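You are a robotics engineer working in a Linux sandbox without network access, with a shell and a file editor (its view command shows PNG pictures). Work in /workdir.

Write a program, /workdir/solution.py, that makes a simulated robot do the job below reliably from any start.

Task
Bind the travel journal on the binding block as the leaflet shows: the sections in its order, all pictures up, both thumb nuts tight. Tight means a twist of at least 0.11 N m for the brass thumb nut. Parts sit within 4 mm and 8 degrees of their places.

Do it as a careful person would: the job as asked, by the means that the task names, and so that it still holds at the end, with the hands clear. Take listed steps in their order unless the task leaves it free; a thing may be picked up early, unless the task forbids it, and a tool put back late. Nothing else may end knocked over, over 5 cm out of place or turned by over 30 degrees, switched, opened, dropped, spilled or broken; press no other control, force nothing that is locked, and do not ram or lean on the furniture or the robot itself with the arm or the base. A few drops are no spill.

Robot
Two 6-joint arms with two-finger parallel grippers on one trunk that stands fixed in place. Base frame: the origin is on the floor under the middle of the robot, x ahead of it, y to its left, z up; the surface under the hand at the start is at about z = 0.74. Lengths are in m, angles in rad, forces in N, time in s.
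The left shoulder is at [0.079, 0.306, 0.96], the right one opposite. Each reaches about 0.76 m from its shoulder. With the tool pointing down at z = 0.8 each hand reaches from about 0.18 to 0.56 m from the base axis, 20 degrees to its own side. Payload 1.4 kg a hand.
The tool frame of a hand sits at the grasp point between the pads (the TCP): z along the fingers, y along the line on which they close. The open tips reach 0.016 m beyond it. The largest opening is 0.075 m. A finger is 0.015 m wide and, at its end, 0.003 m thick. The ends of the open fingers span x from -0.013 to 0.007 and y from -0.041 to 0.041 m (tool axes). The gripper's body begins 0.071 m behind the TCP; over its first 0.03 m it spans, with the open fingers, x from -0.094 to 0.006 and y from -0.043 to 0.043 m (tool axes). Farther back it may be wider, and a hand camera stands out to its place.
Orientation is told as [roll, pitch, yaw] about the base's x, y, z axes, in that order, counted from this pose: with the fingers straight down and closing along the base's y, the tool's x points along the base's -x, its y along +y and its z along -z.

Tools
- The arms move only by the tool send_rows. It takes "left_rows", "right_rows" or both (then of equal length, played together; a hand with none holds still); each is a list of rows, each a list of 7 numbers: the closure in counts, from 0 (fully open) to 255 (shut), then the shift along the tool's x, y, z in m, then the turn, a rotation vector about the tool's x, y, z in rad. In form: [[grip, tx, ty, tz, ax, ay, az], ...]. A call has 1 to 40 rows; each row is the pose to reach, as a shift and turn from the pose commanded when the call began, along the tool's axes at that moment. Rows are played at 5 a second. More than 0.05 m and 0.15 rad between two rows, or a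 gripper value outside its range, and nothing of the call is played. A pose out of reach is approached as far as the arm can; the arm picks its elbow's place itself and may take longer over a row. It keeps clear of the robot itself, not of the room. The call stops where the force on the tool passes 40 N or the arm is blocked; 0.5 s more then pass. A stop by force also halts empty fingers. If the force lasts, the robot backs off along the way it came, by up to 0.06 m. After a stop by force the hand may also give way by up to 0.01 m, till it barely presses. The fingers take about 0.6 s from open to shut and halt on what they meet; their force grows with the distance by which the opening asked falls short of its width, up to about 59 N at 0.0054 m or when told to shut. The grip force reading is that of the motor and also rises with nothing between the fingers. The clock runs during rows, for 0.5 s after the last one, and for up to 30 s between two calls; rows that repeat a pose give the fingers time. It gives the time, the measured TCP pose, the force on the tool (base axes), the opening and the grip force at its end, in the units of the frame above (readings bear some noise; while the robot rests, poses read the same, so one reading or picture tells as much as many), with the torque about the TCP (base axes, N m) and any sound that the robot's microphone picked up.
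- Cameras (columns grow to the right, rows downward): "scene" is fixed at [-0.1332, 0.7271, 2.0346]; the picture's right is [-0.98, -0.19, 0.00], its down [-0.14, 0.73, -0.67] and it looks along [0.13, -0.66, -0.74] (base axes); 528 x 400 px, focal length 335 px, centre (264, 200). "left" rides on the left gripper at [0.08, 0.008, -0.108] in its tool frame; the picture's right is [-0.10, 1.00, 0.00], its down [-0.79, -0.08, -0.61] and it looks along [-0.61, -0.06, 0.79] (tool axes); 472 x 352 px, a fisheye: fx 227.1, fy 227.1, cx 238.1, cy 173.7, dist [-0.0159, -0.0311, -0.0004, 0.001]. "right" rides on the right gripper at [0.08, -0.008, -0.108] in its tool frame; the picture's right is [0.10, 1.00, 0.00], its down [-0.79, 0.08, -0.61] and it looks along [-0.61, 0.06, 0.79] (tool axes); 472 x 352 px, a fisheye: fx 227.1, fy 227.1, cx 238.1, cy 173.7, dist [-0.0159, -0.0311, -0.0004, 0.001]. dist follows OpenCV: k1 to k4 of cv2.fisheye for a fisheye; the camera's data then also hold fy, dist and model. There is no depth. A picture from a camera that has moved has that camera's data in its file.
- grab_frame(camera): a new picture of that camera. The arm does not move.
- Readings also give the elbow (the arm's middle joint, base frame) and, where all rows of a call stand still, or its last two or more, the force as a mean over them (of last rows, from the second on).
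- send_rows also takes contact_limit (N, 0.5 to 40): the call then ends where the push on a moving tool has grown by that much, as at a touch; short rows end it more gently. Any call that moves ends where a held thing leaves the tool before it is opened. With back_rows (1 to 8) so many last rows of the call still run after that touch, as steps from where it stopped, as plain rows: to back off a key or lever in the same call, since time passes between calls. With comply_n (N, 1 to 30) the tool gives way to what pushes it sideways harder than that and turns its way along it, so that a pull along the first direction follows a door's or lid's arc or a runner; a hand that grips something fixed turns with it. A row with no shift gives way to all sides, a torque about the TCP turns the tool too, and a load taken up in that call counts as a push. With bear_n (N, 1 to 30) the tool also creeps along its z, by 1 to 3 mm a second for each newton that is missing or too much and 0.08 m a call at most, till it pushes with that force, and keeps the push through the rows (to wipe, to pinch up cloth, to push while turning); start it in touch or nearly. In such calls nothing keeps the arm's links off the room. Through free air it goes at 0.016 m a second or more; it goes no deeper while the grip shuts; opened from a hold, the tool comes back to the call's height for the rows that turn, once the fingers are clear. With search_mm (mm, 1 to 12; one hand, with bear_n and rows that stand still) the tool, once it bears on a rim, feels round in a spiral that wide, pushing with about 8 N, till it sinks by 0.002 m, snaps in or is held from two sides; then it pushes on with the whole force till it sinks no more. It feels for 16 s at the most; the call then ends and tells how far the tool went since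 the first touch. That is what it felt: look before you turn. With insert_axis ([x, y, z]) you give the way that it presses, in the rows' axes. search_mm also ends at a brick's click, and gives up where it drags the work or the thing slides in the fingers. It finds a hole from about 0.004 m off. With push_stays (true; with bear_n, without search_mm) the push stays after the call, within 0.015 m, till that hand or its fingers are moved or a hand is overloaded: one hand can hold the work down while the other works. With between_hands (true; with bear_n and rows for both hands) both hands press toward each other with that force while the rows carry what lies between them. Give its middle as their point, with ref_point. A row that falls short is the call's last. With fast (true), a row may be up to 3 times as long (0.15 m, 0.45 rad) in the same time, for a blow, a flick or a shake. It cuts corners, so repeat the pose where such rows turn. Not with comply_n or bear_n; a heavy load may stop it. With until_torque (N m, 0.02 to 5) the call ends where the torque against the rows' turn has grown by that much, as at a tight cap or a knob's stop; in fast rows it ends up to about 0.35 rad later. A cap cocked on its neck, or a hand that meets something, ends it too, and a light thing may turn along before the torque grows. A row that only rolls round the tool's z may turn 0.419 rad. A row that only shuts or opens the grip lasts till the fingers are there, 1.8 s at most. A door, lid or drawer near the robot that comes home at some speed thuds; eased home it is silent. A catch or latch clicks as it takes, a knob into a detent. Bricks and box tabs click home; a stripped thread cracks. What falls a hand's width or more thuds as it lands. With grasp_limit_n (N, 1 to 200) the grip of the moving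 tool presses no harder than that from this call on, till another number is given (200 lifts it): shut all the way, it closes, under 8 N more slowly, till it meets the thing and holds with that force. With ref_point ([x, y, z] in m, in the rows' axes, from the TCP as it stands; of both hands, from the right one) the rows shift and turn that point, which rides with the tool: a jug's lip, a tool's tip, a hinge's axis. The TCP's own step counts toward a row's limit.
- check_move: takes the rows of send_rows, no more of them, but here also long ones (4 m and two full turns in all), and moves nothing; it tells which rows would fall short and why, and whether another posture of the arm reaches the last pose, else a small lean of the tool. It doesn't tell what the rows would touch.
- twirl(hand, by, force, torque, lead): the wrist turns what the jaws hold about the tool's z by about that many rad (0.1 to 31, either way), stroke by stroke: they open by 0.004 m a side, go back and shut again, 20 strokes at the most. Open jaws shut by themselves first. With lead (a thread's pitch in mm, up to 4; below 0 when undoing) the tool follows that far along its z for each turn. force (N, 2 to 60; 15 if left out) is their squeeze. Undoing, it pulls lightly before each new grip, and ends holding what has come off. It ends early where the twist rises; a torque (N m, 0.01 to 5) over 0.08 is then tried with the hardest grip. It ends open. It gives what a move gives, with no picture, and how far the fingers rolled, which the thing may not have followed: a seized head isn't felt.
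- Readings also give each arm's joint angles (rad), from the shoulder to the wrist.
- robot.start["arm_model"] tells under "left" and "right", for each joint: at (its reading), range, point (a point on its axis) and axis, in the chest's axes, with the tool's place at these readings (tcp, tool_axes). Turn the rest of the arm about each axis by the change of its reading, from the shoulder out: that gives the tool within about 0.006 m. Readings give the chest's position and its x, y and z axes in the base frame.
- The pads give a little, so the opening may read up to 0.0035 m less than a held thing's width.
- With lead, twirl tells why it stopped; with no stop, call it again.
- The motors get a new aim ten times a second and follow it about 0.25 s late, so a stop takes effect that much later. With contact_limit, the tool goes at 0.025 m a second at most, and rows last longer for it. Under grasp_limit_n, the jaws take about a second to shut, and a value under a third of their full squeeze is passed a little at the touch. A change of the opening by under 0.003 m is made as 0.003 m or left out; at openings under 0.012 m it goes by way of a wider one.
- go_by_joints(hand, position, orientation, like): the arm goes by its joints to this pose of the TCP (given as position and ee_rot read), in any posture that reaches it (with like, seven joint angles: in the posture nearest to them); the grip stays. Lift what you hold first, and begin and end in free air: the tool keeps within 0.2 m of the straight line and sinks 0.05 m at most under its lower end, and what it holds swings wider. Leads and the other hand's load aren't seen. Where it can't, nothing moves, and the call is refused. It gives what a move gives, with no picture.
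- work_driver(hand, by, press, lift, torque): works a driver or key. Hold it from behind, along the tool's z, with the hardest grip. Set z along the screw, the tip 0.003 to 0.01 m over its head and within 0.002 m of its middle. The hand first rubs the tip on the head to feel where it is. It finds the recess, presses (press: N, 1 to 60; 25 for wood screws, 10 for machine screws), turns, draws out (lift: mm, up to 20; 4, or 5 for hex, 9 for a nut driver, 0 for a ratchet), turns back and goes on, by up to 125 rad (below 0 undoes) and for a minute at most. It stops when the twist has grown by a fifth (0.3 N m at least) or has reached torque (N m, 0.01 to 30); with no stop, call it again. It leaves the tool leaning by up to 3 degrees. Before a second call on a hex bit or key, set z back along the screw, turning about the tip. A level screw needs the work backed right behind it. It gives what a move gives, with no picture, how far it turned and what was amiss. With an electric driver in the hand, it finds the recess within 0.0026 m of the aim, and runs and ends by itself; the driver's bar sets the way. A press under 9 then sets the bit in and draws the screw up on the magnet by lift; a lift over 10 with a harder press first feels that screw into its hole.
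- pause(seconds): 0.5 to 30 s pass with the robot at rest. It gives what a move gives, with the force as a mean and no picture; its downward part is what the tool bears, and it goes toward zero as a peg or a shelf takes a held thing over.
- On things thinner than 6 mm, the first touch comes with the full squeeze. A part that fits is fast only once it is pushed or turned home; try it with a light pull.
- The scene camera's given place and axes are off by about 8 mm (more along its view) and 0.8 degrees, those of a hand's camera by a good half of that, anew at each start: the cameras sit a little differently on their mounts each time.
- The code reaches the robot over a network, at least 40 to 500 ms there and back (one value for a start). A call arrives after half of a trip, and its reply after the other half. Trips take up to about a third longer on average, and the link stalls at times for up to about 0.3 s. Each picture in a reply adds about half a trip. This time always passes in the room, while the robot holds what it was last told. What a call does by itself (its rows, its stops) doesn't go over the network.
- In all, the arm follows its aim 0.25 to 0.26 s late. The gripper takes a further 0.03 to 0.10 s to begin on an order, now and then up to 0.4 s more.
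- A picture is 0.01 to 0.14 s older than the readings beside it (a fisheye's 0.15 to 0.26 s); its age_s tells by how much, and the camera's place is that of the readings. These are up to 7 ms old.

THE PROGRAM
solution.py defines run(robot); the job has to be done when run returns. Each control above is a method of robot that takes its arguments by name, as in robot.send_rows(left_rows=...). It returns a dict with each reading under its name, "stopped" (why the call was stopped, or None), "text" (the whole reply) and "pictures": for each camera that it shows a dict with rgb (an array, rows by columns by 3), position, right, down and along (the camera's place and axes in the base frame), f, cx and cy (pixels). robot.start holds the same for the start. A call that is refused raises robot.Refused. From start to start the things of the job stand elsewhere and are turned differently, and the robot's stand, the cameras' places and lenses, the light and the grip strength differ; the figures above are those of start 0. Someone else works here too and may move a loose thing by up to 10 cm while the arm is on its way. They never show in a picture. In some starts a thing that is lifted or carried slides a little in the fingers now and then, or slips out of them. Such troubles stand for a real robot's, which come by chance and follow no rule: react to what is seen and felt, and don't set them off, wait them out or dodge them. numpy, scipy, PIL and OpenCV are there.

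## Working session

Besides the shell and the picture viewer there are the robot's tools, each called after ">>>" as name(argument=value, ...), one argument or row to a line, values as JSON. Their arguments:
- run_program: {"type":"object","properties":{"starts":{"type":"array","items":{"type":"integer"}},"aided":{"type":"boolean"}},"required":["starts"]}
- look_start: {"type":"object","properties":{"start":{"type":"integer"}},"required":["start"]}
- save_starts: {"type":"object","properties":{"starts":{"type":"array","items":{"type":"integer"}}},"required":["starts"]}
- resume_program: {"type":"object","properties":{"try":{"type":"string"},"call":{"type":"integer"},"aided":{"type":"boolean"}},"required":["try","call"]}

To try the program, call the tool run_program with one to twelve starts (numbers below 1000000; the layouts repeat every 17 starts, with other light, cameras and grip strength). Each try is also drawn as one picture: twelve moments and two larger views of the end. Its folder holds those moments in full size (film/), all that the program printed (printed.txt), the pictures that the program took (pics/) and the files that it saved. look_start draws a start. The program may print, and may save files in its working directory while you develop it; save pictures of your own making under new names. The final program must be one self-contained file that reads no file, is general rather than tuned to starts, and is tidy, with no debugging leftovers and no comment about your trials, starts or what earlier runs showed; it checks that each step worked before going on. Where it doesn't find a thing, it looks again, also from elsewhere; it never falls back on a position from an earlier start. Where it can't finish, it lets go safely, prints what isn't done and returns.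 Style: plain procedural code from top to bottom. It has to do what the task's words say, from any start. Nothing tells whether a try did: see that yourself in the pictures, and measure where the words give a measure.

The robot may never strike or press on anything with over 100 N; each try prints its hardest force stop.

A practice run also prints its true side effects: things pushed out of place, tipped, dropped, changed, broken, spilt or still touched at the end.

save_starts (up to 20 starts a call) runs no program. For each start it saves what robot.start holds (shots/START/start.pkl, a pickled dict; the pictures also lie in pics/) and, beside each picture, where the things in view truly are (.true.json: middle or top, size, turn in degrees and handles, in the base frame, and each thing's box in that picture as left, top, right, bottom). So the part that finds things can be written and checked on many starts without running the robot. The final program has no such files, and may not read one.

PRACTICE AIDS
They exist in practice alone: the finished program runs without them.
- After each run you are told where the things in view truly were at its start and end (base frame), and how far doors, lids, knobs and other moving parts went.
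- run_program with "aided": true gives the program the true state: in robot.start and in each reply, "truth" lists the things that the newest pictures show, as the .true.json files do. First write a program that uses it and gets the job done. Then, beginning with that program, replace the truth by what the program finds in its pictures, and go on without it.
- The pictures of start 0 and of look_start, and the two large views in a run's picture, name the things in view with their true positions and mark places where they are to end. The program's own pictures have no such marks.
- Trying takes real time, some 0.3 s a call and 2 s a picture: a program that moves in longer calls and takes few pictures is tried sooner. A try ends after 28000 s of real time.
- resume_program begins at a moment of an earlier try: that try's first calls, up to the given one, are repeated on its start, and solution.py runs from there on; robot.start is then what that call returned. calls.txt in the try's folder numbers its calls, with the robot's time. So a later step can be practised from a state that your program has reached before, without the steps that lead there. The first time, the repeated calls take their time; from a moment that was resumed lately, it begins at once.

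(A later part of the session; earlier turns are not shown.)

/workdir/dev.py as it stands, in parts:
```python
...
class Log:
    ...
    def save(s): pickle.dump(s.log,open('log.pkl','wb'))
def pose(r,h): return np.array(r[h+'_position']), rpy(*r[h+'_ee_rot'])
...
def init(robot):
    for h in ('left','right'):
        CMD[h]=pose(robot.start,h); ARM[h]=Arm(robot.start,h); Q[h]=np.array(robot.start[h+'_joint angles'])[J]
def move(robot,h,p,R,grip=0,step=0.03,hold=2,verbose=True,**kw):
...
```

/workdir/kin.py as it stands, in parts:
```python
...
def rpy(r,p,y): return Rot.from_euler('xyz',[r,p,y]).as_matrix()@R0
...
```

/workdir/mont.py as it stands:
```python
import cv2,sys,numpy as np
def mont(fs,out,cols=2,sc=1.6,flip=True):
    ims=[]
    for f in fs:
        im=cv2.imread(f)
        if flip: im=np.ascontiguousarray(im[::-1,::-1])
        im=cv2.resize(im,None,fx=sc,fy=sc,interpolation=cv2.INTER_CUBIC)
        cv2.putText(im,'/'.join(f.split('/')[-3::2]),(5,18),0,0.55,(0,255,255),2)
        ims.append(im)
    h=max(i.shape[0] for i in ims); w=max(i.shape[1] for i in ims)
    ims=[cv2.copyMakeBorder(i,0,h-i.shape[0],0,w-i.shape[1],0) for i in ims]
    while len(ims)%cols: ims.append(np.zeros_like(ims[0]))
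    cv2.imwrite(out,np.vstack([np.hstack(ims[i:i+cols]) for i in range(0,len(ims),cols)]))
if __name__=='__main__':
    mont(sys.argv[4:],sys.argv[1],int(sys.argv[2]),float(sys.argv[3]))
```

```bash
cd /workdir; head -56 runs/004_start0/printed.txt | cut -c7-150; ls runs/004_start0/pics/*.png | tail -12
```

```text
t 3.8 err mm [-5.2 -1.8  2.9] dq mrad [ -2.9 -15.   12.1  10.2  -6.   15.9] F [-2.43, -1.15, 0.09] 
1, -0.2015, 0.853]

t 7.6 err mm [-3.8 -0.6  4.1] dq mrad [ -0.9 -17.4  10.8   6.7  -5.4  12.9] F [-2.38, -1.02, 0.09] 
t 8.8 err mm [-2.9 -0.1  3.8] dq mrad [ -0.9 -16.    9.5   4.1  -6.5  10.9] F [-2.56, -0.66, 0.0] 
t 10.0 err mm [-1.7  0.9  3.7] dq mrad [  0.3 -15.3   8.5  -1.   -6.7  12.2] F [-2.43, -0.76, -0.07] 
t 11.2 err mm [-2.1  1.5  3.7] dq mrad [  2.3 -17.7  12.6  -4.6  -5.9  14.1] F [-2.89, -1.18, 0.27] 
t 12.4 err mm [-2.4  1.1  3.5] dq mrad [  1.6 -19.1  15.9  -6.5  -6.   13.5] F [-2.93, -0.91, -0.01] 
t 13.6 err mm [-1.9  1.6  3.9] dq mrad [  2.6 -19.2  14.5  -6.9  -5.3  12.5] F [-2.88, -0.83, 0.14] 
t 14.8 err mm [-0.2  2.3  4.1] dq mrad [  2.5 -12.8   2.7  -1.8  -6.2  11.4] F [-0.83, -0.02, -0.12] 
t 16.0 err mm [1.9 2.2 4. ] dq mrad [ 0.6 -5.2 -9.6  2.9 -6.2  9.5] F [0.16, 0.07, 0.13] 
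t 17.2 err mm [2.  1.9 2.7] dq mrad [  0.2   2.3 -16.3   8.8  -5.5   7. ] F [0.87, 0.22, -0.01] 
t 18.4 err mm [ 0.2  1.1 -0.1] dq mrad [ -0.    8.2 -13.9  11.2  -5.3   6.7] F [1.4, 0.54, 0.36] 
t 19.6 err mm [ 0.5  0.4 -2. ] dq mrad [ -2.   14.6 -16.3  11.3  -5.7   4.7] F [1.5, 0.91, 0.4] 
t 20.8 err mm [ 0.  -0.1 -4.3] dq mrad [ -2.6  19.8 -14.9  10.1  -5.6   2.1] F [1.95, 0.31, -0.03] 
t 22.0 err mm [-1.3 -0.8 -7.6] dq mrad [ -3.2  26.8 -11.9   8.6  -5.6   2.6] F [2.19, 0.22, -0.17] 
t 23.2 err mm [-1.2 -1.7 -8.7] dq mrad [ -5.8  30.8 -13.5  10.1  -6.9  -1.1] F [2.5, 0.63, -0.43] 
t 24.4 err mm [-3.2 -1.7 -8.6] dq mrad [-4.2 23.7 -2.2  5.9 -6.9  0.6] F [1.35, 0.15, -0.81] 
t 25.6 err mm [-5.1 -1.7 -8.6] dq mrad [-2.6 17.   8.8  1.5 -6.9  2.2] F [-0.02, -0.24, -0.66] 

t 26.8 err mm [-5.2 -2.4 -8.7] dq mrad [-4.  15.7 11.4  0.2 -7.  -0.3] F [-0.5, -0.42, -0.78] 
t 28.0 err mm [-5.4 -3.7 -8.5] dq mrad [-6.3 10.6 18.9 -4.1 -6.2 -6.5] F [-0.55, -0.33, -0.92] 
t 29.2 err mm [-3.7 -2.8 -6.9] dq mrad [-5.1  9.2 14.2 -4.9 -4.9 -5.3] F [-0.94, -0.25, -1.03] 
t 30.4 err mm [-3.1 -2.1 -5.8] dq mrad [-4.3  7.4 12.1 -4.6 -5.7 -4.6] F [-1.24, -1.03, -1.3] 
t 31.6 err mm [-2.9 -2.6 -5.2] dq mrad [-5.3  4.8 13.8 -5.6 -5.1 -5.5] F [-1.04, -0.45, -0.92] 
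t 32.8 err mm [-2.7 -1.9 -4.2] dq mrad [-4.2  1.8 14.3 -6.6 -5.9 -4.4] F [-1.53, -0.85, -0.44] 
t 34.0 err mm [-2.1 -0.8 -4.2] dq mrad [-2.4  5.7  7.7 -3.9 -5.9 -0.6] F [-1.14, -0.27, -0.6] 
t 35.2 err mm [-1.9  0.4 -4.1] dq mrad [ 0.6  7.8  4.  -2.9 -4.6  4.3] F [-0.27, -0.03, -0.44] 
t 36.4 err mm [-1.7  2.  -4.1] dq mrad [ 4.1  9.9  0.6 -2.4 -4.2  7.9] F [0.02, -0.07, -0.55] 
t 37.6 err mm [-1.5  3.5 -4.1] dq mrad [ 7.3 12.7 -4.2 -0.5 -4.2 12. ] F [0.38, 0.55, -0.25] 
t 38.8 err mm [-1.   3.4 -4. ] dq mrad [ 6.2 14.1 -7.1  0.6 -5.1 12.9] F [0.98, 0.67, 0.09] 
t 40.0 err mm [-0.1  3.2 -4. ] dq mrad [  5.   17.  -11.8   2.5  -5.1  11.8] F [1.41, 0.91, 0.13] 
t 41.2 err mm [-0.4  3.8 -4.6] dq mrad [  6.5  18.3 -11.5   1.8  -5.4  13.3] F [1.85, 1.17, -0.02] 
t 42.4 err mm [ 0.3  3.5 -4.6] dq mrad [  5.   22.  -17.7   6.2  -6.1  11.8] F [1.74, 1.29, -0.15] 
t 43.6 err mm [ 0.2  1.8 -4.6] dq mrad [  1.3  19.2 -13.    4.3  -6.    6.1] F [1.8, 0.67, -0.49] 
t 44.8 err mm [-0.4  1.1 -4.5] dq mrad [ 0.2 15.9 -8.   2.6 -6.1  4. ] F [1.46, 0.28, -0.17] 

t 46.0 err mm [-0.5  1.  -6.4] dq mrad [ 0.9 18.6 -4.1 -3.3 -4.2  4.6] F [0.87, 0.29, -0.39] 
t 47.2 err mm [-1.7  0.5 -8.3] dq mrad [ 0.8 21.1  0.2 -4.7 -4.1  4.6] F [0.36, 0.63, -0.54] 
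t 48.4 err mm [-2.6  0.  -9.7] dq mrad [-0.2 22.4  4.  -6.  -5.5  3.6] F [0.67, -0.09, -0.72] 
t 49.6 err mm [ -4.3  -0.5 -11.5] dq mrad [ 0.3 25.   7.9 -4.9 -5.1  4.1] F [0.4, -0.12, -1.2] 
t 50.9 err mm [ -5.2  -0.8 -13.3] dq mrad [ 0.7 26.8 12.8 -8.2 -4.3  4.5] F [0.12, 0.16, -0.96] 
t 52.1 err mm [ -6.1  -1.2 -14.6] dq mrad [ 0.4 30.4 12.8 -5.5 -4.5  4.3] F [-0.17, 0.01, -1.29] 
t 53.2 err mm [ -5.8  -1.2 -12.5] dq mrad [ 0.5 27.3  9.2 -0.6 -3.8  4.3] F [0.34, 0.25, -1.02] 
t 54.5 err mm [ -5.4  -1.  -10.1] dq mrad [-0.2 25.4  2.   7.8 -5.7  3.6] F [0.04, -0.08, -1.36] 
t 55.6 err mm [-4.8 -0.6 -8.3] dq mrad [ 0.8 22.4 -0.7  9.8 -4.3  4.6] F [1.15, 0.33, -0.09] 
t 56.9 err mm [-3.8 -0.3 -6.4] dq mrad [ 0.6 19.  -3.5 10.6 -4.4  4.4] F [0.72, 0.23, -0.53] 
t 58.0 err mm [-2.6  0.3 -4.5] dq mrad [ 0.9 16.6 -8.  12.1 -4.6  4.7] F [1.55, 0.77, -0.18] 
t 59.2 err mm [-1.   0.7 -2.7] dq mrad [  0.1  14.9 -13.4  13.5  -5.6   2.8] F [1.34, 0.7, -0.34] 
t 60.4 err mm [ 0.1  0.9 -1.3] dq mrad [ -0.5  12.4 -15.5  12.7  -5.7   3.3] F [1.95, 0.54, -0.05] 
t 61.6 err mm [ 0.2  1.2 -0.4] dq mrad [  0.7   8.5 -12.9  10.2  -4.3   4.4] F [1.69, 0.61, 0.06] 
t 62.8 err mm [ 0.   1.1 -2.5] dq mrad [  0.3  12.2 -10.2   5.7  -5.    4.1] F [1.02, 0.46, -0.22] 
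t 64.0 err mm [ 0.   1.1 -4.5] dq mrad [ 0.3 14.8 -6.1 -1.  -5.   4.1] F [0.47, 0.25, 0.02] 
1.217127323150635
t 67.8 err mm [-1.9  1.2  1.1] dq mrad [  3.4 -10.6  12.9  -4.6  -3.8 -12.6] F [-2.45, -0.32, -0.29] 
t 69.5 err mm [-0.4  2.4  4.2] dq mrad [  4.  -13.3   6.8  -0.9  -4.3  -1. ] F [-3.31, -0.45, -0.67] 
runs/004_start0/pics/104_right.png
runs/004_start0/pics/106_right.png
runs/004_start0/pics/108_right.png
runs/004_start0/pics/111_right.png
runs/004_start0/pics/113_right.png
runs/004_start0/pics/115_right.png
runs/004_start0/pics/117_right.png
runs/004_start0/pics/120_right.png
runs/004_start0/pics/124_left.png
runs/004_start0/pics/126_left.png
runs/004_start0/pics/128_left.png
runs/004_start0/pics/131_left.png
```

```bash
cd /workdir; python3 mont.py v/a.png 2 1.7 runs/004_start0/pics/{108,111,115,120}_right.png;  python3 mont.py v/b.png 2 1.7 runs/004_start0/pics/{126,128,131}_left.png runs/004_start0/pics/$(ls runs/004_start0/pics | grep right.png | sed -n 6p)
```

```text
(no output)
```

View /workdir/v/a.png

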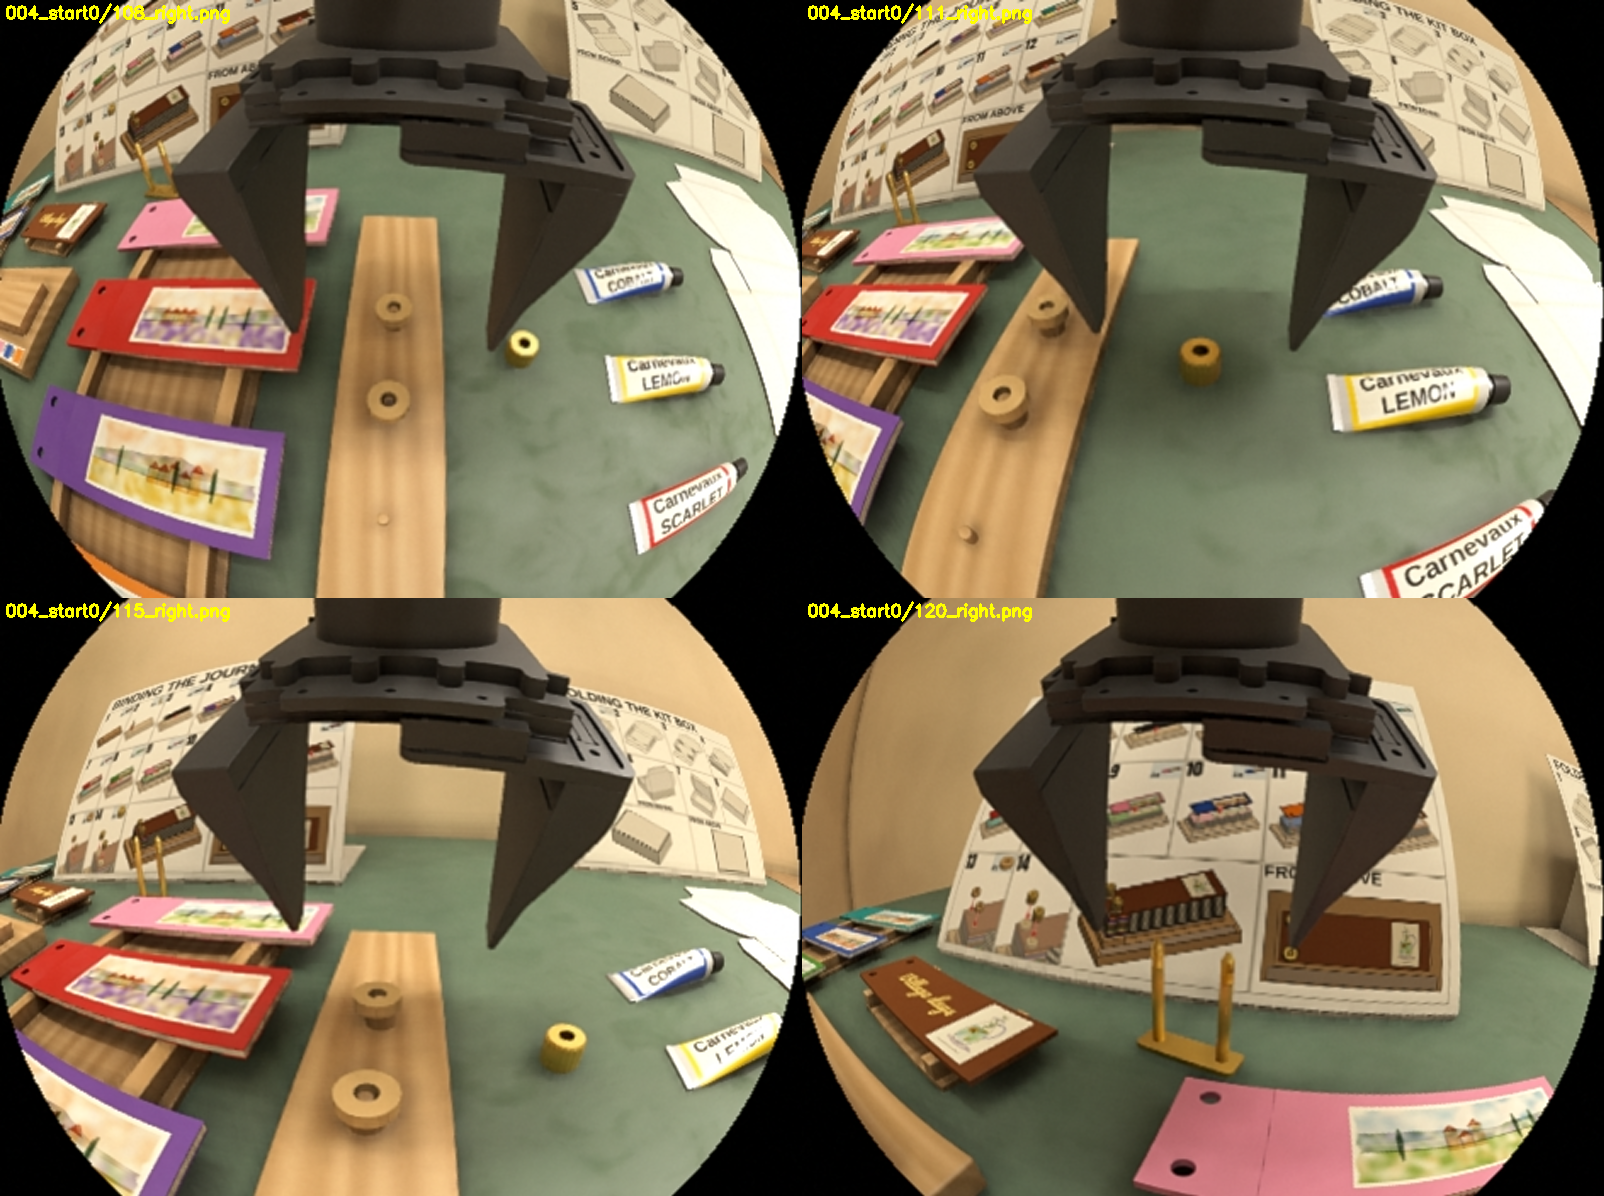

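View /workdir/v/b.png

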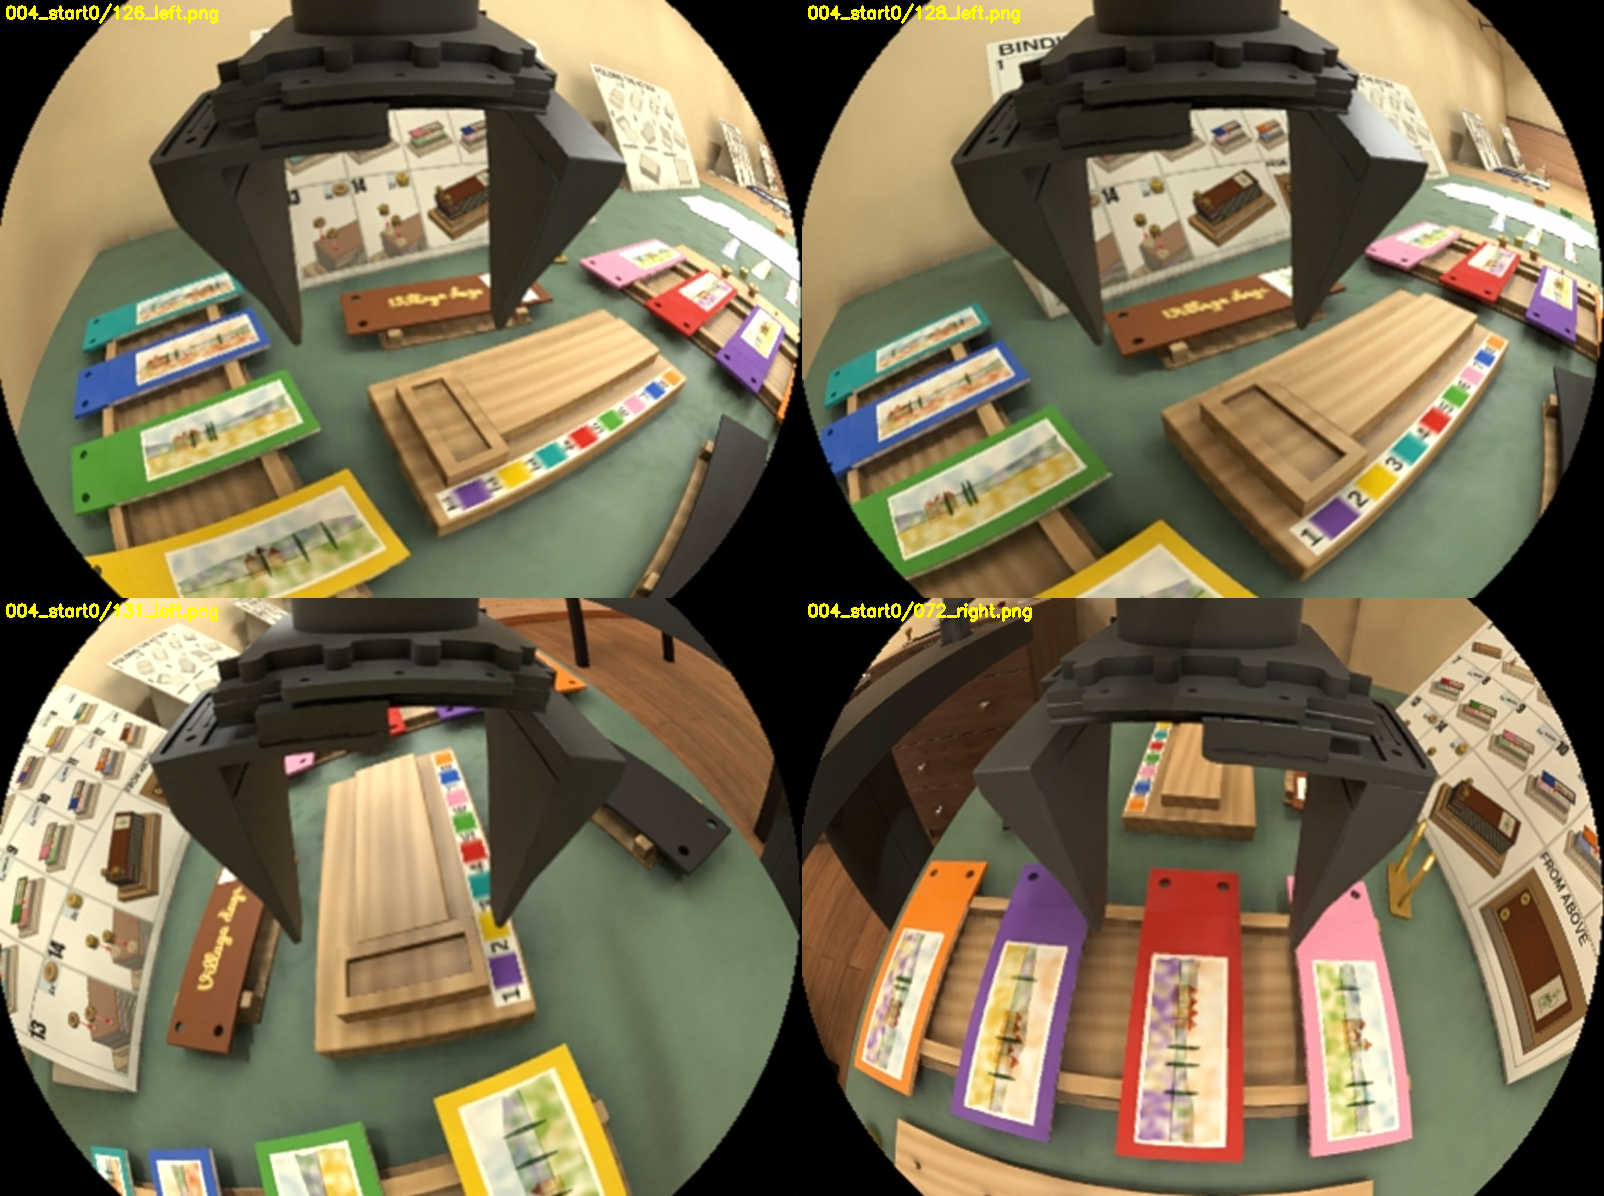

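```bash
cd /workdir; cat > vis.py <<'E'
import numpy as np, cv2
from kin import *
class View:
    def __init__(s,pic):
        s.rgb=pic['rgb']; s.img=s.rgb.astype(np.float32)
        s.R=Rot.from_matrix(np.array([pic['right'],pic['down'],pic['along']]).T).as_matrix(); s.p=np.array(pic['position'],float)
        s.f=pic['f']; s.c=np.array([pic['cx'],pic['cy']]); s.k=np.array(pic['dist'])
    def pc(s,C):
        r=np.hypot(C[...,0],C[...,1])+1e-12; t=np.arctan2(r,C[...,2]); t2=t*t
        d=t*(1+t2*(s.k[0]+t2*(s.k[1]+t2*(s.k[2]+t2*s.k[3]))))
        return C[...,:2]*(s.f*d/r)[...,None]+s.c
    def proj(s,P): return s.pc((np.asarray(P,float)-s.p)@s.R)
    def rayc(s,uv):
        x=(np.asarray(uv,float)-s.c)/s.f; d=np.linalg.norm(x,axis=-1)+1e-12; t=d.copy()
        for _ in range(12):
            t2=t*t; t=d/(1+t2*(s.k[0]+t2*(s.k[1]+t2*(s.k[2]+t2*s.k[3]))))
        return np.concatenate([x*(np.sin(t)/d)[...,None],np.cos(t)[...,None]],-1)
    def ray(s,uv): return s.rayc(uv)@s.R.T
    def onplane(s,uv,z):
        d=s.ray(uv); return s.p+d*((z-s.p[2])/d[...,2])[...,None]
    def sample(s,uv,img=None):
        img=s.img if img is None else img
        sh=uv.shape[:-1]; m=uv.reshape(-1,sh[-1],2).astype(np.float32)
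        return cv2.remap(img,m[...,0],m[...,1],cv2.INTER_LINEAR).reshape(sh+img.shape[2:])
    def ortho(s,x0,x1,y0,y1,z,res):
        X,Y=np.meshgrid(np.arange(x1,x0,-res),np.arange(y1,y0,-res),indexing='ij')
        uv=s.proj(np.stack([X,Y,np.full_like(X,z)],-1)).astype(np.float32)
        return cv2.remap(s.rgb,uv[...,0],uv[...,1],cv2.INTER_CUBIC)
def views(log):
    out=[];last=log[0][2]
    for n,k,r in log:
        if n=='grab_frame' and k['camera']!='scene':
            v=View(r['pictures'][k['camera']]); v.h=k['camera']; v.last=last; v.truth=r.get('truth'); out.append(v)
        elif r is not None and 'left_position' in r: last=r
    return out
E
cat > t1.py <<'E'
from vis import *
import pickle
log=pickle.load(open('runs/004_start0/log.pkl','rb'))
V=views(log)
print(len(V)); print(V[0].truth[:2])
ims=[]
for i in (0,1,3,6,9,10,11,14):
    v=V[i]; o=v.ortho(0.3,0.68,-0.38,-0.14,0.758,0.001).copy()
    for x in (0.351,0.439,0.527,0.615):
        cv2.rectangle(o,(int((-0.14+0.26-0.085)*1000),int((0.68-x-0.028)*1000)),(int((-0.14+0.26+0.085)*1000),int((0.68-x+0.028)*1000)),(0,255,255),1)
    ims.append(o)
cv2.imwrite('v/a.png',cv2.resize(np.vstack([np.hstack(ims[:4]),np.hstack(ims[4:])])[...,::-1],None,fx=1.5,fy=1.5))
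E
python3 t1.py
```

```text
29
[{'name': 'binding block', 'centre': [0.523, -0.023, 0.755], 'size': [0.204, 0.1, 0.03], 'yaw': -92.0, 'tilt': 0, 'foot_top_z': [0.74, 0.77]}, {'name': 'brass post bar', 'centre': [0.682, -0.164, 0.77], 'size': [0.018, 0.054, 0.059], 'yaw': 166.0, 'tilt': 0, 'foot_top_z': [0.74, 0.799]}]
```

View /workdir/v/a.png

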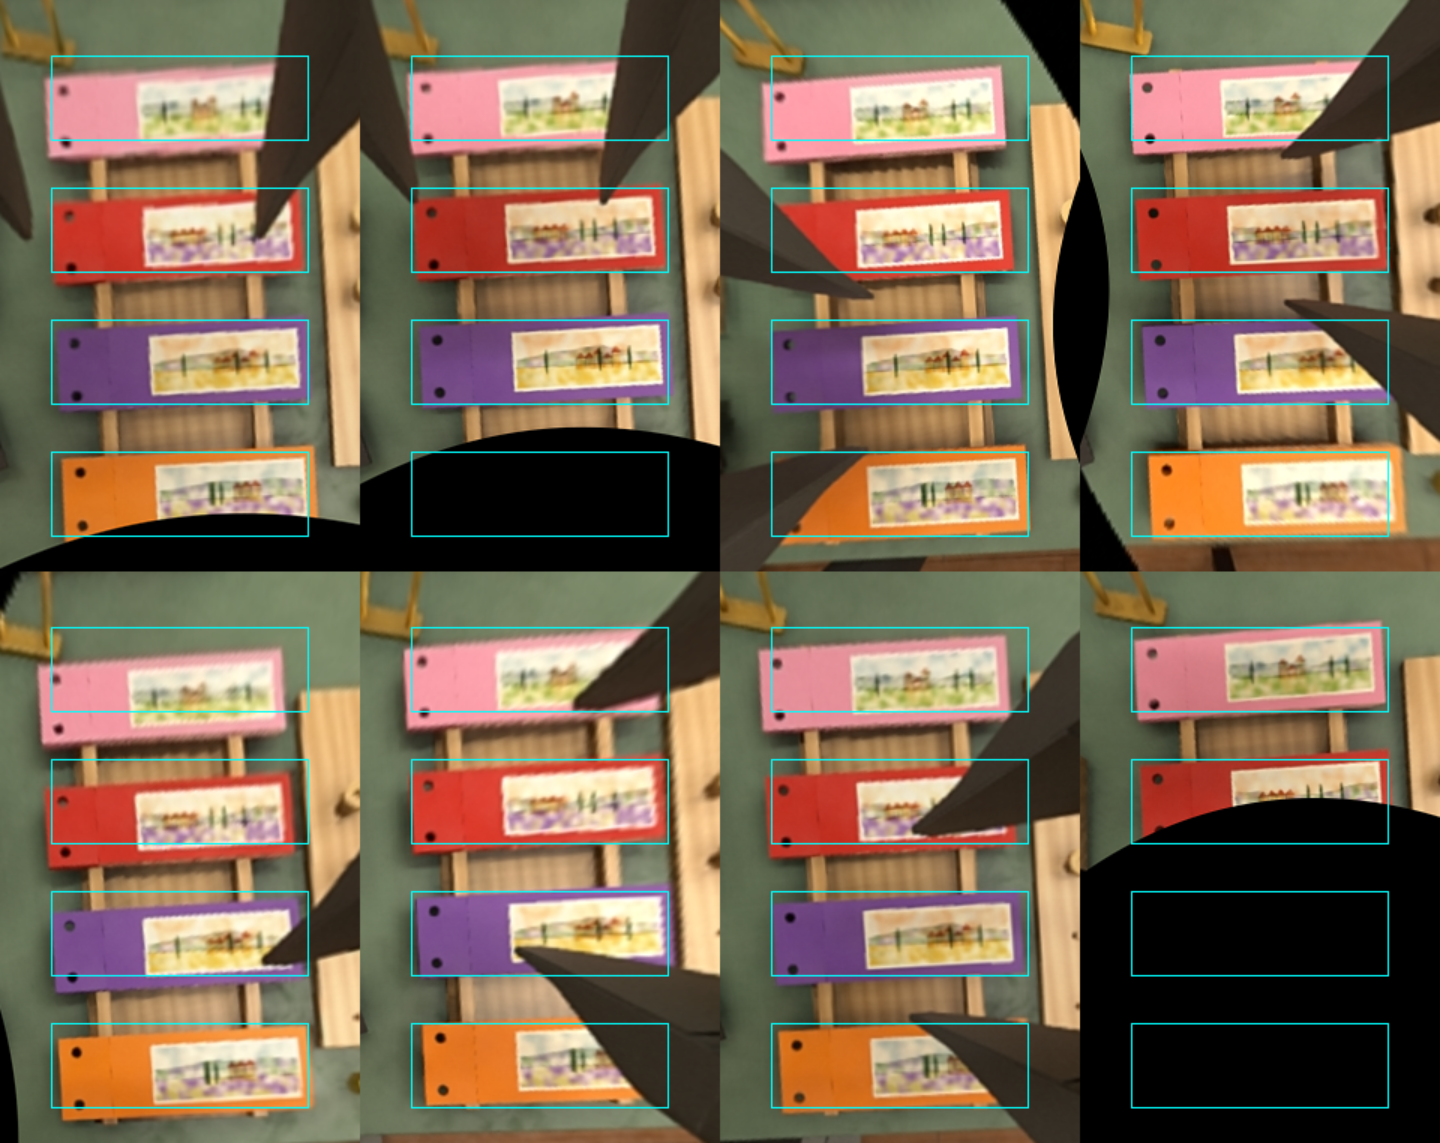

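```bash
cd /workdir; cat > t2.py <<'E'
from vis import *
from dev import pose
np.set_printoptions(linewidth=200,suppress=True,precision=4)
for s in range(17):
    st=pickle.load(open(f'shots/{s}/start.pkl','rb')); o=''
    for h in ('left','right'):
        v=View(st['pictures'][h]); p,R=pose(st,h)
        o+=f" {R.T@(v.p-p)} {Rot.from_matrix(R.T@v.R).as_rotvec()} {v.f} {v.c}"
    print(s,o, v.k)
ims=[]
for h in ('left','right'):
  for s in range(0,17,2):
    st=pickle.load(open(f'shots/{s}/start.pkl','rb'))
    ims.append(st['pictures'][h]['rgb'][130:190,160:320])
im=np.hstack([np.vstack(ims[:9]),np.vstack(ims[9:])])
cv2.imwrite('v/a.png',cv2.resize(im[...,::-1],None,fx=2,fy=2,interpolation=cv2.INTER_CUBIC))
E
python3 t2.py | cut -c1-220 | head -8
cat > solution.py <<'E'
import sys; sys.path.insert(0,'/workdir')
from dev import *
def run(robot):
    robot=Log(robot); init(robot)
    np.set_printoptions(linewidth=200,suppress=True)
    T={t['name']:t for t in robot.start['truth']}
    for h,sg in (('right',-1),('left',1)):
        move(robot,h,[0.3,0.42*sg,0.98],rpy(0,0,0),verbose=False)
    for h,sg in (('right',-1),('left',1)):
        for g in (0,128,255):
            move(robot,h,[0.50,0.42*sg,1.15],rpy(0,-1.0,0.5*sg),grip=g,hold=6,verbose=False); robot.grab_frame(camera=h)
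        c=np.array(T['purple journal section' if h=='right' else 'green journal section']['centre'])
        move(robot,h,[0.35,0.3*sg,1.0],rpy(0,0,0),verbose=False)
        for d,e in [([0.05,0,0.14],(0,0,0)),([0.09,0,0.08],(0,-0.3,0)),([0.04,0,0.07],(0,0,1.57)),([0.04,0,0.07],(0,0,0.7)),([0.04,0,0.07],(0,0,-0.7)),([0.04,0,0.07],(0,0,-1.57)),([-0.05,0,0.07],(0,0,-1.57)),([0.04,0,0.09],(0.4,0,-1.57)),([0.04,0,0.09],(-0.4,0,-1.57)),([0.12,0,0.09],(0,-0.4,-1.57)),([0.02,-0.15*sg,0.12],(0,0,0.5*sg)),([0.02,0.12*sg,0.12],(0,0,-0.5*sg))]:
            if move(robot,h,c+d,rpy(*e),verbose=False): robot.grab_frame(camera=h)
        move(robot,h,[0.3,0.42*sg,0.98],rpy(0,0,0),verbose=False)
    robot.save()
E
```

```text
0  [ 0.0792  0.0076 -0.1074] [-0.4956 -0.5469  1.6034] 227.1 [238.1 173.7] [ 0.0809 -0.0077 -0.1082] [-0.5331 -0.4827  1.4166] 227.1 [238.1 173.7] [-0.0159 -0.0311 -0.0004  0.001 ]
1  [ 0.0799  0.0073 -0.1076] [-0.4963 -0.547   1.6006] 227.1 [238.1 173.7] [ 0.0806 -0.0072 -0.1078] [-0.5332 -0.4831  1.4132] 227.1 [238.1 173.7] [-0.0159 -0.0311 -0.0004  0.001 ]
2  [ 0.0792  0.0076 -0.1074] [-0.495  -0.5454  1.6035] 227.1 [238.1 173.7] [ 0.0808 -0.0084 -0.108 ] [-0.5319 -0.4827  1.4182] 227.1 [238.1 173.7] [-0.0159 -0.0311 -0.0004  0.001 ]
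3  [ 0.0803  0.0072 -0.1075] [-0.4974 -0.548   1.6007] 227.1 [238.1 173.7] [ 0.0799 -0.0066 -0.1081] [-0.5323 -0.4845  1.416 ] 227.1 [238.1 173.7] [-0.0159 -0.0311 -0.0004  0.001 ]
4  [ 0.0797  0.0078 -0.1078] [-0.4969 -0.5477  1.6007] 227.1 [238.1 173.7] [ 0.0805 -0.0072 -0.1079] [-0.5342 -0.4852  1.4155] 227.1 [238.1 173.7] [-0.0159 -0.0311 -0.0004  0.001 ]
5  [ 0.0798  0.0083 -0.1076] [-0.4963 -0.5493  1.6018] 227.1 [238.1 173.7] [ 0.0795 -0.0085 -0.1078] [-0.5335 -0.4852  1.4157] 227.1 [238.1 173.7] [-0.0159 -0.0311 -0.0004  0.001 ]
6  [ 0.0802  0.0073 -0.1073] [-0.4974 -0.5475  1.6006] 227.1 [238.1 173.7] [ 0.0795 -0.0067 -0.108 ] [-0.5325 -0.4838  1.4154] 227.1 [238.1 173.7] [-0.0159 -0.0311 -0.0004  0.001 ]
7  [ 0.0794  0.0085 -0.1076] [-0.4991 -0.5478  1.6014] 227.1 [238.1 173.7] [ 0.0795 -0.0091 -0.1081] [-0.5352 -0.4832  1.414 ] 227.1 [238.1 173.7] [-0.0159 -0.0311 -0.0004  0.001 ]
```

>>> run_program(
  starts=[1,4,6,11],
  aided=true,
)

```text
start 1: the program ran to its end; ended at 105 s after 66 calls; force stops 0; side effects: none; picture: runs/005_start1/film.png
truly, at the start (base frame, m): binding block middle [0.421, 0.021, 0.755], turned -90.0 degrees; brass post bar middle [0.353, -0.402, 0.77], turned 85.0 degrees; black back cover middle [0.272, 0.005, 0.756], turned -85.0 degrees; purple journal section middle [0.388, -0.194, 0.756], turned -87.0 degrees; yellow journal section middle [0.295, 0.229, 0.756], turned -83.0 degrees; teal journal section middle [0.557, 0.263, 0.756], turned -83.0 degrees; red journal section middle [0.476, -0.189, 0.756], turned -87.0 degrees; green journal section middle [0.383, 0.24, 0.756], turned -83.0 degrees; pink journal section middle [0.564, -0.185, 0.756], turned -87.0 degrees; blue journal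 section middle [0.47, 0.251, 0.756], turned -83.0 degrees; orange journal section middle [0.301, -0.199, 0.756], turned -87.0 degrees; brown front cover middle [0.563, 0.039, 0.756], turned -85.0 degrees; leather washer middle [0.394, -0.33, 0.758], turned 90.0 degrees; leather washer middle [0.444, -0.33, 0.758], turned 90.0 degrees; brass thumb nut middle [0.516, -0.371, 0.748], turned -1.0 degrees; brass thumb nut middle [0.429, -0.415, 0.746], turned -68.0 degrees
truly, at the end (base frame, m): binding block middle [0.421, 0.021, 0.755], turned -90.0 degrees; brass post bar middle [0.353, -0.402, 0.77], turned 85.0 degrees; black back cover middle [0.272, 0.005, 0.756], turned -85.0 degrees; purple journal section middle [0.388, -0.194, 0.756], turned -87.0 degrees; yellow journal section middle [0.295, 0.229, 0.756], turned -83.0 degrees; teal journal section middle [0.557, 0.263, 0.756], turned -83.0 degrees; red journal section middle [0.476, -0.189, 0.756], turned -87.0 degrees; green journal section middle [0.383, 0.24, 0.756], turned -83.0 degrees; pink journal section middle [0.564, -0.185, 0.756], turned -87.0 degrees; blue journal section middle [0.47, 0.251, 0.756], turned -83.0 degrees; orange journal section middle [0.301, -0.199, 0.756], turned -87.0 degrees; brown front cover middle [0.563, 0.039, 0.756], turned -85.0 degrees; leather washer middle [0.394, -0.33, 0.758], turned 90.0 degrees; leather washer middle [0.444, -0.33, 0.758], turned 90.0 degrees; brass thumb nut middle [0.516, -0.371, 0.748], turned -1.0 degrees; brass thumb nut middle [0.429, -0.415, 0.746], turned -68.0 degrees

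start 4: the program ran to its end; ended at 78 s after 48 calls; force stops 0; side effects: none; picture: runs/005_start4/film.png
truly, at the start (base frame, m): binding block middle [0.451, 0.174, 0.755], turned -86.0 degrees; brass post bar middle [0.719, -0.143, 0.746], turned 43.0 degrees; black back cover middle [0.318, 0.199, 0.756], turned -102.0 degrees; purple journal section middle [0.407, -0.038, 0.756], turned -88.0 degrees; yellow journal section middle [0.353, 0.434, 0.756], turned -102.0 degrees; teal journal section middle [0.611, 0.379, 0.756], turned -102.0 degrees; red journal section middle [0.495, -0.034, 0.756], turned -88.0 degrees; green journal section middle [0.439, 0.415, 0.756], turned -102.0 degrees; pink journal section middle [0.582, -0.031, 0.756], turned -88.0 degrees; blue journal section middle [0.525, 0.397, 0.756], turned -102.0 degrees; orange journal section middle [0.319, -0.041, 0.756], turned -88.0 degrees; brown front cover middle [0.617, 0.183, 0.756], turned -77.0 degrees; brass thumb nut middle [0.284, -0.19, 0.746], turned 90.0 degrees; brass thumb nut middle [0.257, 0.005, 0.746], turned 159.0 degrees; white card box left front ear middle [0.364, -0.481, 0.741], turned to -0.0 degrees (shut 90.0, open 0.0); red paint tube middle [0.375, -0.348, 0.75], turned -82.0 degrees
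truly, at the end (base frame, m): binding block middle [0.451, 0.174, 0.755], turned -86.0 degrees; brass post bar middle [0.719, -0.143, 0.746], turned 43.0 degrees; black back cover middle [0.318, 0.199, 0.756], turned -102.0 degrees; purple journal section middle [0.407, -0.038, 0.756], turned -88.0 degrees; yellow journal section middle [0.353, 0.434, 0.756], turned -102.0 degrees; teal journal section middle [0.611, 0.379, 0.756], turned -102.0 degrees; red journal section middle [0.495, -0.034, 0.756], turned -88.0 degrees; green journal section middle [0.439, 0.415, 0.756], turned -102.0 degrees; pink journal section middle [0.582, -0.031, 0.756], turned -88.0 degrees; blue journal section middle [0.525, 0.397, 0.756], turned -102.0 degrees; orange journal section middle [0.319, -0.041, 0.756], turned -88.0 degrees; brown front cover middle [0.617, 0.183, 0.756], turned -77.0 degrees; brass thumb nut middle [0.284, -0.19, 0.746], turned 90.0 degrees; brass thumb nut middle [0.257, 0.005, 0.746], turned 159.0 degrees; red paint tube middle [0.375, -0.348, 0.75], turned -82.0 degrees; white card box left front ear middle [0.364, -0.481, 0.741], turned to -0.0 degrees (shut 90.0, open 0.0)
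truly, parts that move: white card box left front ear turns from 90 (shut) to 0 (open) degrees: -0 at the start, -0 to -0 on the way, -0 at the end
UNREACHABLE [ 0.457 -0.038  0.896] 0.06719731379972012 [0.53637219 1.12324585 0.43491    1.53589    1.57083172 0.53649972]
UNREACHABLE [ 0.447 -0.038  0.826] 0.004862790987838245 [0.51322161 0.77950952 1.36020593 1.00190723 1.57087554 2.05949   ]
UNREACHABLE [ 0.357 -0.038  0.826] 0.029259574303954546 [0.63235816 0.50948495 1.81602612 0.81611256 1.5708609  2.05949   ]
UNREACHABLE [ 0.447 -0.038  0.846] 0.013865392132038863 [0.59470767 0.49215852 1.83098097 0.48142771 1.79054322 2.05949   ]
UNREACHABLE [ 0.447 -0.038  0.846] 0.09029277624792277 [0.44987378 1.38114836 0.14648017 1.53589    1.40080762 1.98891495]
UNREACHABLE [ 0.527 -0.038  0.846] 0.07845456936098097 [0.55455593 1.21591668 0.44868977 1.41209939 1.92427213 2.05949   ]
UNREACHABLE [0.427 0.112 0.876] 0.03890785604033452 [0.76704898 1.18903201 0.43491    1.36939332 1.57063615 1.26821004]
UNREACHABLE [0.479 0.415 0.846] 0.09938873214346265 [-0.14617033  1.23568847  0.44574895  1.53589     1.62727315 -1.70498883]
UNREACHABLE [0.559 0.415 0.846] 0.05310060810861814 [-0.27221172  1.14360711  0.59016817  1.44465727  1.18630907 -1.86301521]

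start 6: the program ran to its end; ended at 111 s after 66 calls; force stops 0; side effects: none; picture: runs/005_start6/film.png
truly, at the start (base frame, m): binding block middle [0.408, 0.07, 0.755], turned -91.0 degrees; brass post bar middle [0.561, -0.361, 0.77], turned 125.0 degrees; black back cover middle [0.257, 0.059, 0.756], turned -86.0 degrees; purple journal section middle [0.386, -0.15, 0.756], turned -89.0 degrees; yellow journal section middle [0.278, 0.28, 0.756], turned -90.0 degrees; teal journal section middle [0.542, 0.281, 0.756], turned -90.0 degrees; red journal section middle [0.474, -0.148, 0.756], turned -89.0 degrees; green journal section middle [0.366, 0.28, 0.756], turned -90.0 degrees; pink journal section middle [0.562, -0.146, 0.756], turned -89.0 degrees; blue journal section middle [0.454, 0.281, 0.756], turned -90.0 degrees; orange journal section middle [0.298, -0.151, 0.756], turned -89.0 degrees; brown front cover middle [0.566, 0.052, 0.756], turned -73.0 degrees; leather washer middle [0.385, -0.288, 0.758], turned 90.0 degrees; leather washer middle [0.435, -0.288, 0.758], turned 90.0 degrees; brass thumb nut middle [0.26, -0.354, 0.746], turned 176.0 degrees; brass thumb nut middle [0.323, -0.002, 0.746], turned 9.0 degrees
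truly, at the end (base frame, m): binding block middle [0.408, 0.07, 0.755], turned -91.0 degrees; brass post bar middle [0.561, -0.361, 0.77], turned 125.0 degrees; black back cover middle [0.257, 0.059, 0.756], turned -86.0 degrees; purple journal section middle [0.386, -0.15, 0.756], turned -89.0 degrees; yellow journal section middle [0.278, 0.28, 0.756], turned -90.0 degrees; teal journal section middle [0.542, 0.281, 0.756], turned -90.0 degrees; red journal section middle [0.474, -0.148, 0.756], turned -89.0 degrees; green journal section middle [0.366, 0.28, 0.756], turned -90.0 degrees; pink journal section middle [0.562, -0.146, 0.756], turned -89.0 degrees; blue journal section middle [0.454, 0.281, 0.756], turned -90.0 degrees; orange journal section middle [0.298, -0.151, 0.756], turned -89.0 degrees; brown front cover middle [0.566, 0.052, 0.756], turned -73.0 degrees; leather washer middle [0.385, -0.288, 0.758], turned 90.0 degrees; leather washer middle [0.435, -0.288, 0.758], turned 90.0 degrees; brass thumb nut middle [0.26, -0.354, 0.746], turned 176.0 degrees; brass thumb nut middle [0.323, -0.002, 0.746], turned 9.0 degrees

start 11: the program ran to its end; ended at 96 s after 62 calls; force stops 0; side effects: none; picture: runs/005_start11/film.png
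truly, at the start (base frame, m): binding block middle [0.355, 0.092, 0.755], turned 98.0 degrees; brass post bar middle [0.554, -0.325, 0.778], turned 134.0 degrees; black back cover middle [0.221, 0.074, 0.756], turned -101.0 degrees; purple journal section middle [0.311, -0.137, 0.756], turned -95.0 degrees; yellow journal section middle [0.224, 0.306, 0.756], turned -82.0 degrees; teal journal section middle [0.485, 0.345, 0.756], turned -82.0 degrees; red journal section middle [0.398, -0.145, 0.756], turned -95.0 degrees; green journal section middle [0.311, 0.319, 0.756], turned -82.0 degrees; pink journal section middle [0.486, -0.153, 0.756], turned -95.0 degrees; blue journal section middle [0.398, 0.332, 0.756], turned -82.0 degrees; orange journal section middle [0.223, -0.13, 0.756], turned -95.0 degrees; brown front cover middle [0.482, 0.086, 0.756], turned -78.0 degrees; leather washer middle [0.425, -0.316, 0.758], turned 97.0 degrees; leather washer middle [0.475, -0.31, 0.758], turned 97.0 degrees; brass thumb nut middle [0.285, -0.249, 0.746], turned -85.0 degrees; drying rest middle [0.355, -0.141, 0.747], turned -95.0 degrees
truly, at the end (base frame, m): binding block middle [0.355, 0.092, 0.755], turned 98.0 degrees; brass post bar middle [0.554, -0.325, 0.778], turned 134.0 degrees; black back cover middle [0.221, 0.074, 0.756], turned -101.0 degrees; purple journal section middle [0.311, -0.137, 0.756], turned -95.0 degrees; yellow journal section middle [0.224, 0.306, 0.756], turned -82.0 degrees; teal journal section middle [0.485, 0.345, 0.756], turned -82.0 degrees; red journal section middle [0.398, -0.145, 0.756], turned -95.0 degrees; green journal section middle [0.311, 0.319, 0.756], turned -82.0 degrees; pink journal section middle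 [0.486, -0.153, 0.756], turned -95.0 degrees; blue journal section middle [0.398, 0.332, 0.756], turned -82.0 degrees; orange journal section middle [0.223, -0.13, 0.756], turned -95.0 degrees; brown front cover middle [0.482, 0.086, 0.756], turned -78.0 degrees; leather washer middle [0.425, -0.316, 0.758], turned 97.0 degrees; leather washer middle [0.475, -0.31, 0.758], turned 97.0 degrees; brass thumb nut middle [0.285, -0.249, 0.746], turned -85.0 degrees; red paint tube middle [0.275, -0.449, 0.75], turned -82.0 degrees
UNREACHABLE [ 0.261 -0.137  0.826] 0.00900836566783454 [0.53354533 0.06196764 2.42223954 0.65725812 1.5708155  2.05949   ]
UNREACHABLE [ 0.431 -0.137  0.846] 0.002285394708701958 [0.46690695 0.6910507  1.41946287 1.21873913 1.92611798 2.05949   ]
```

```bash
ls /workdir/runs
```

```text
002_start0
003_start11
004_start0
005_start1
005_start11
005_start4
005_start6
```

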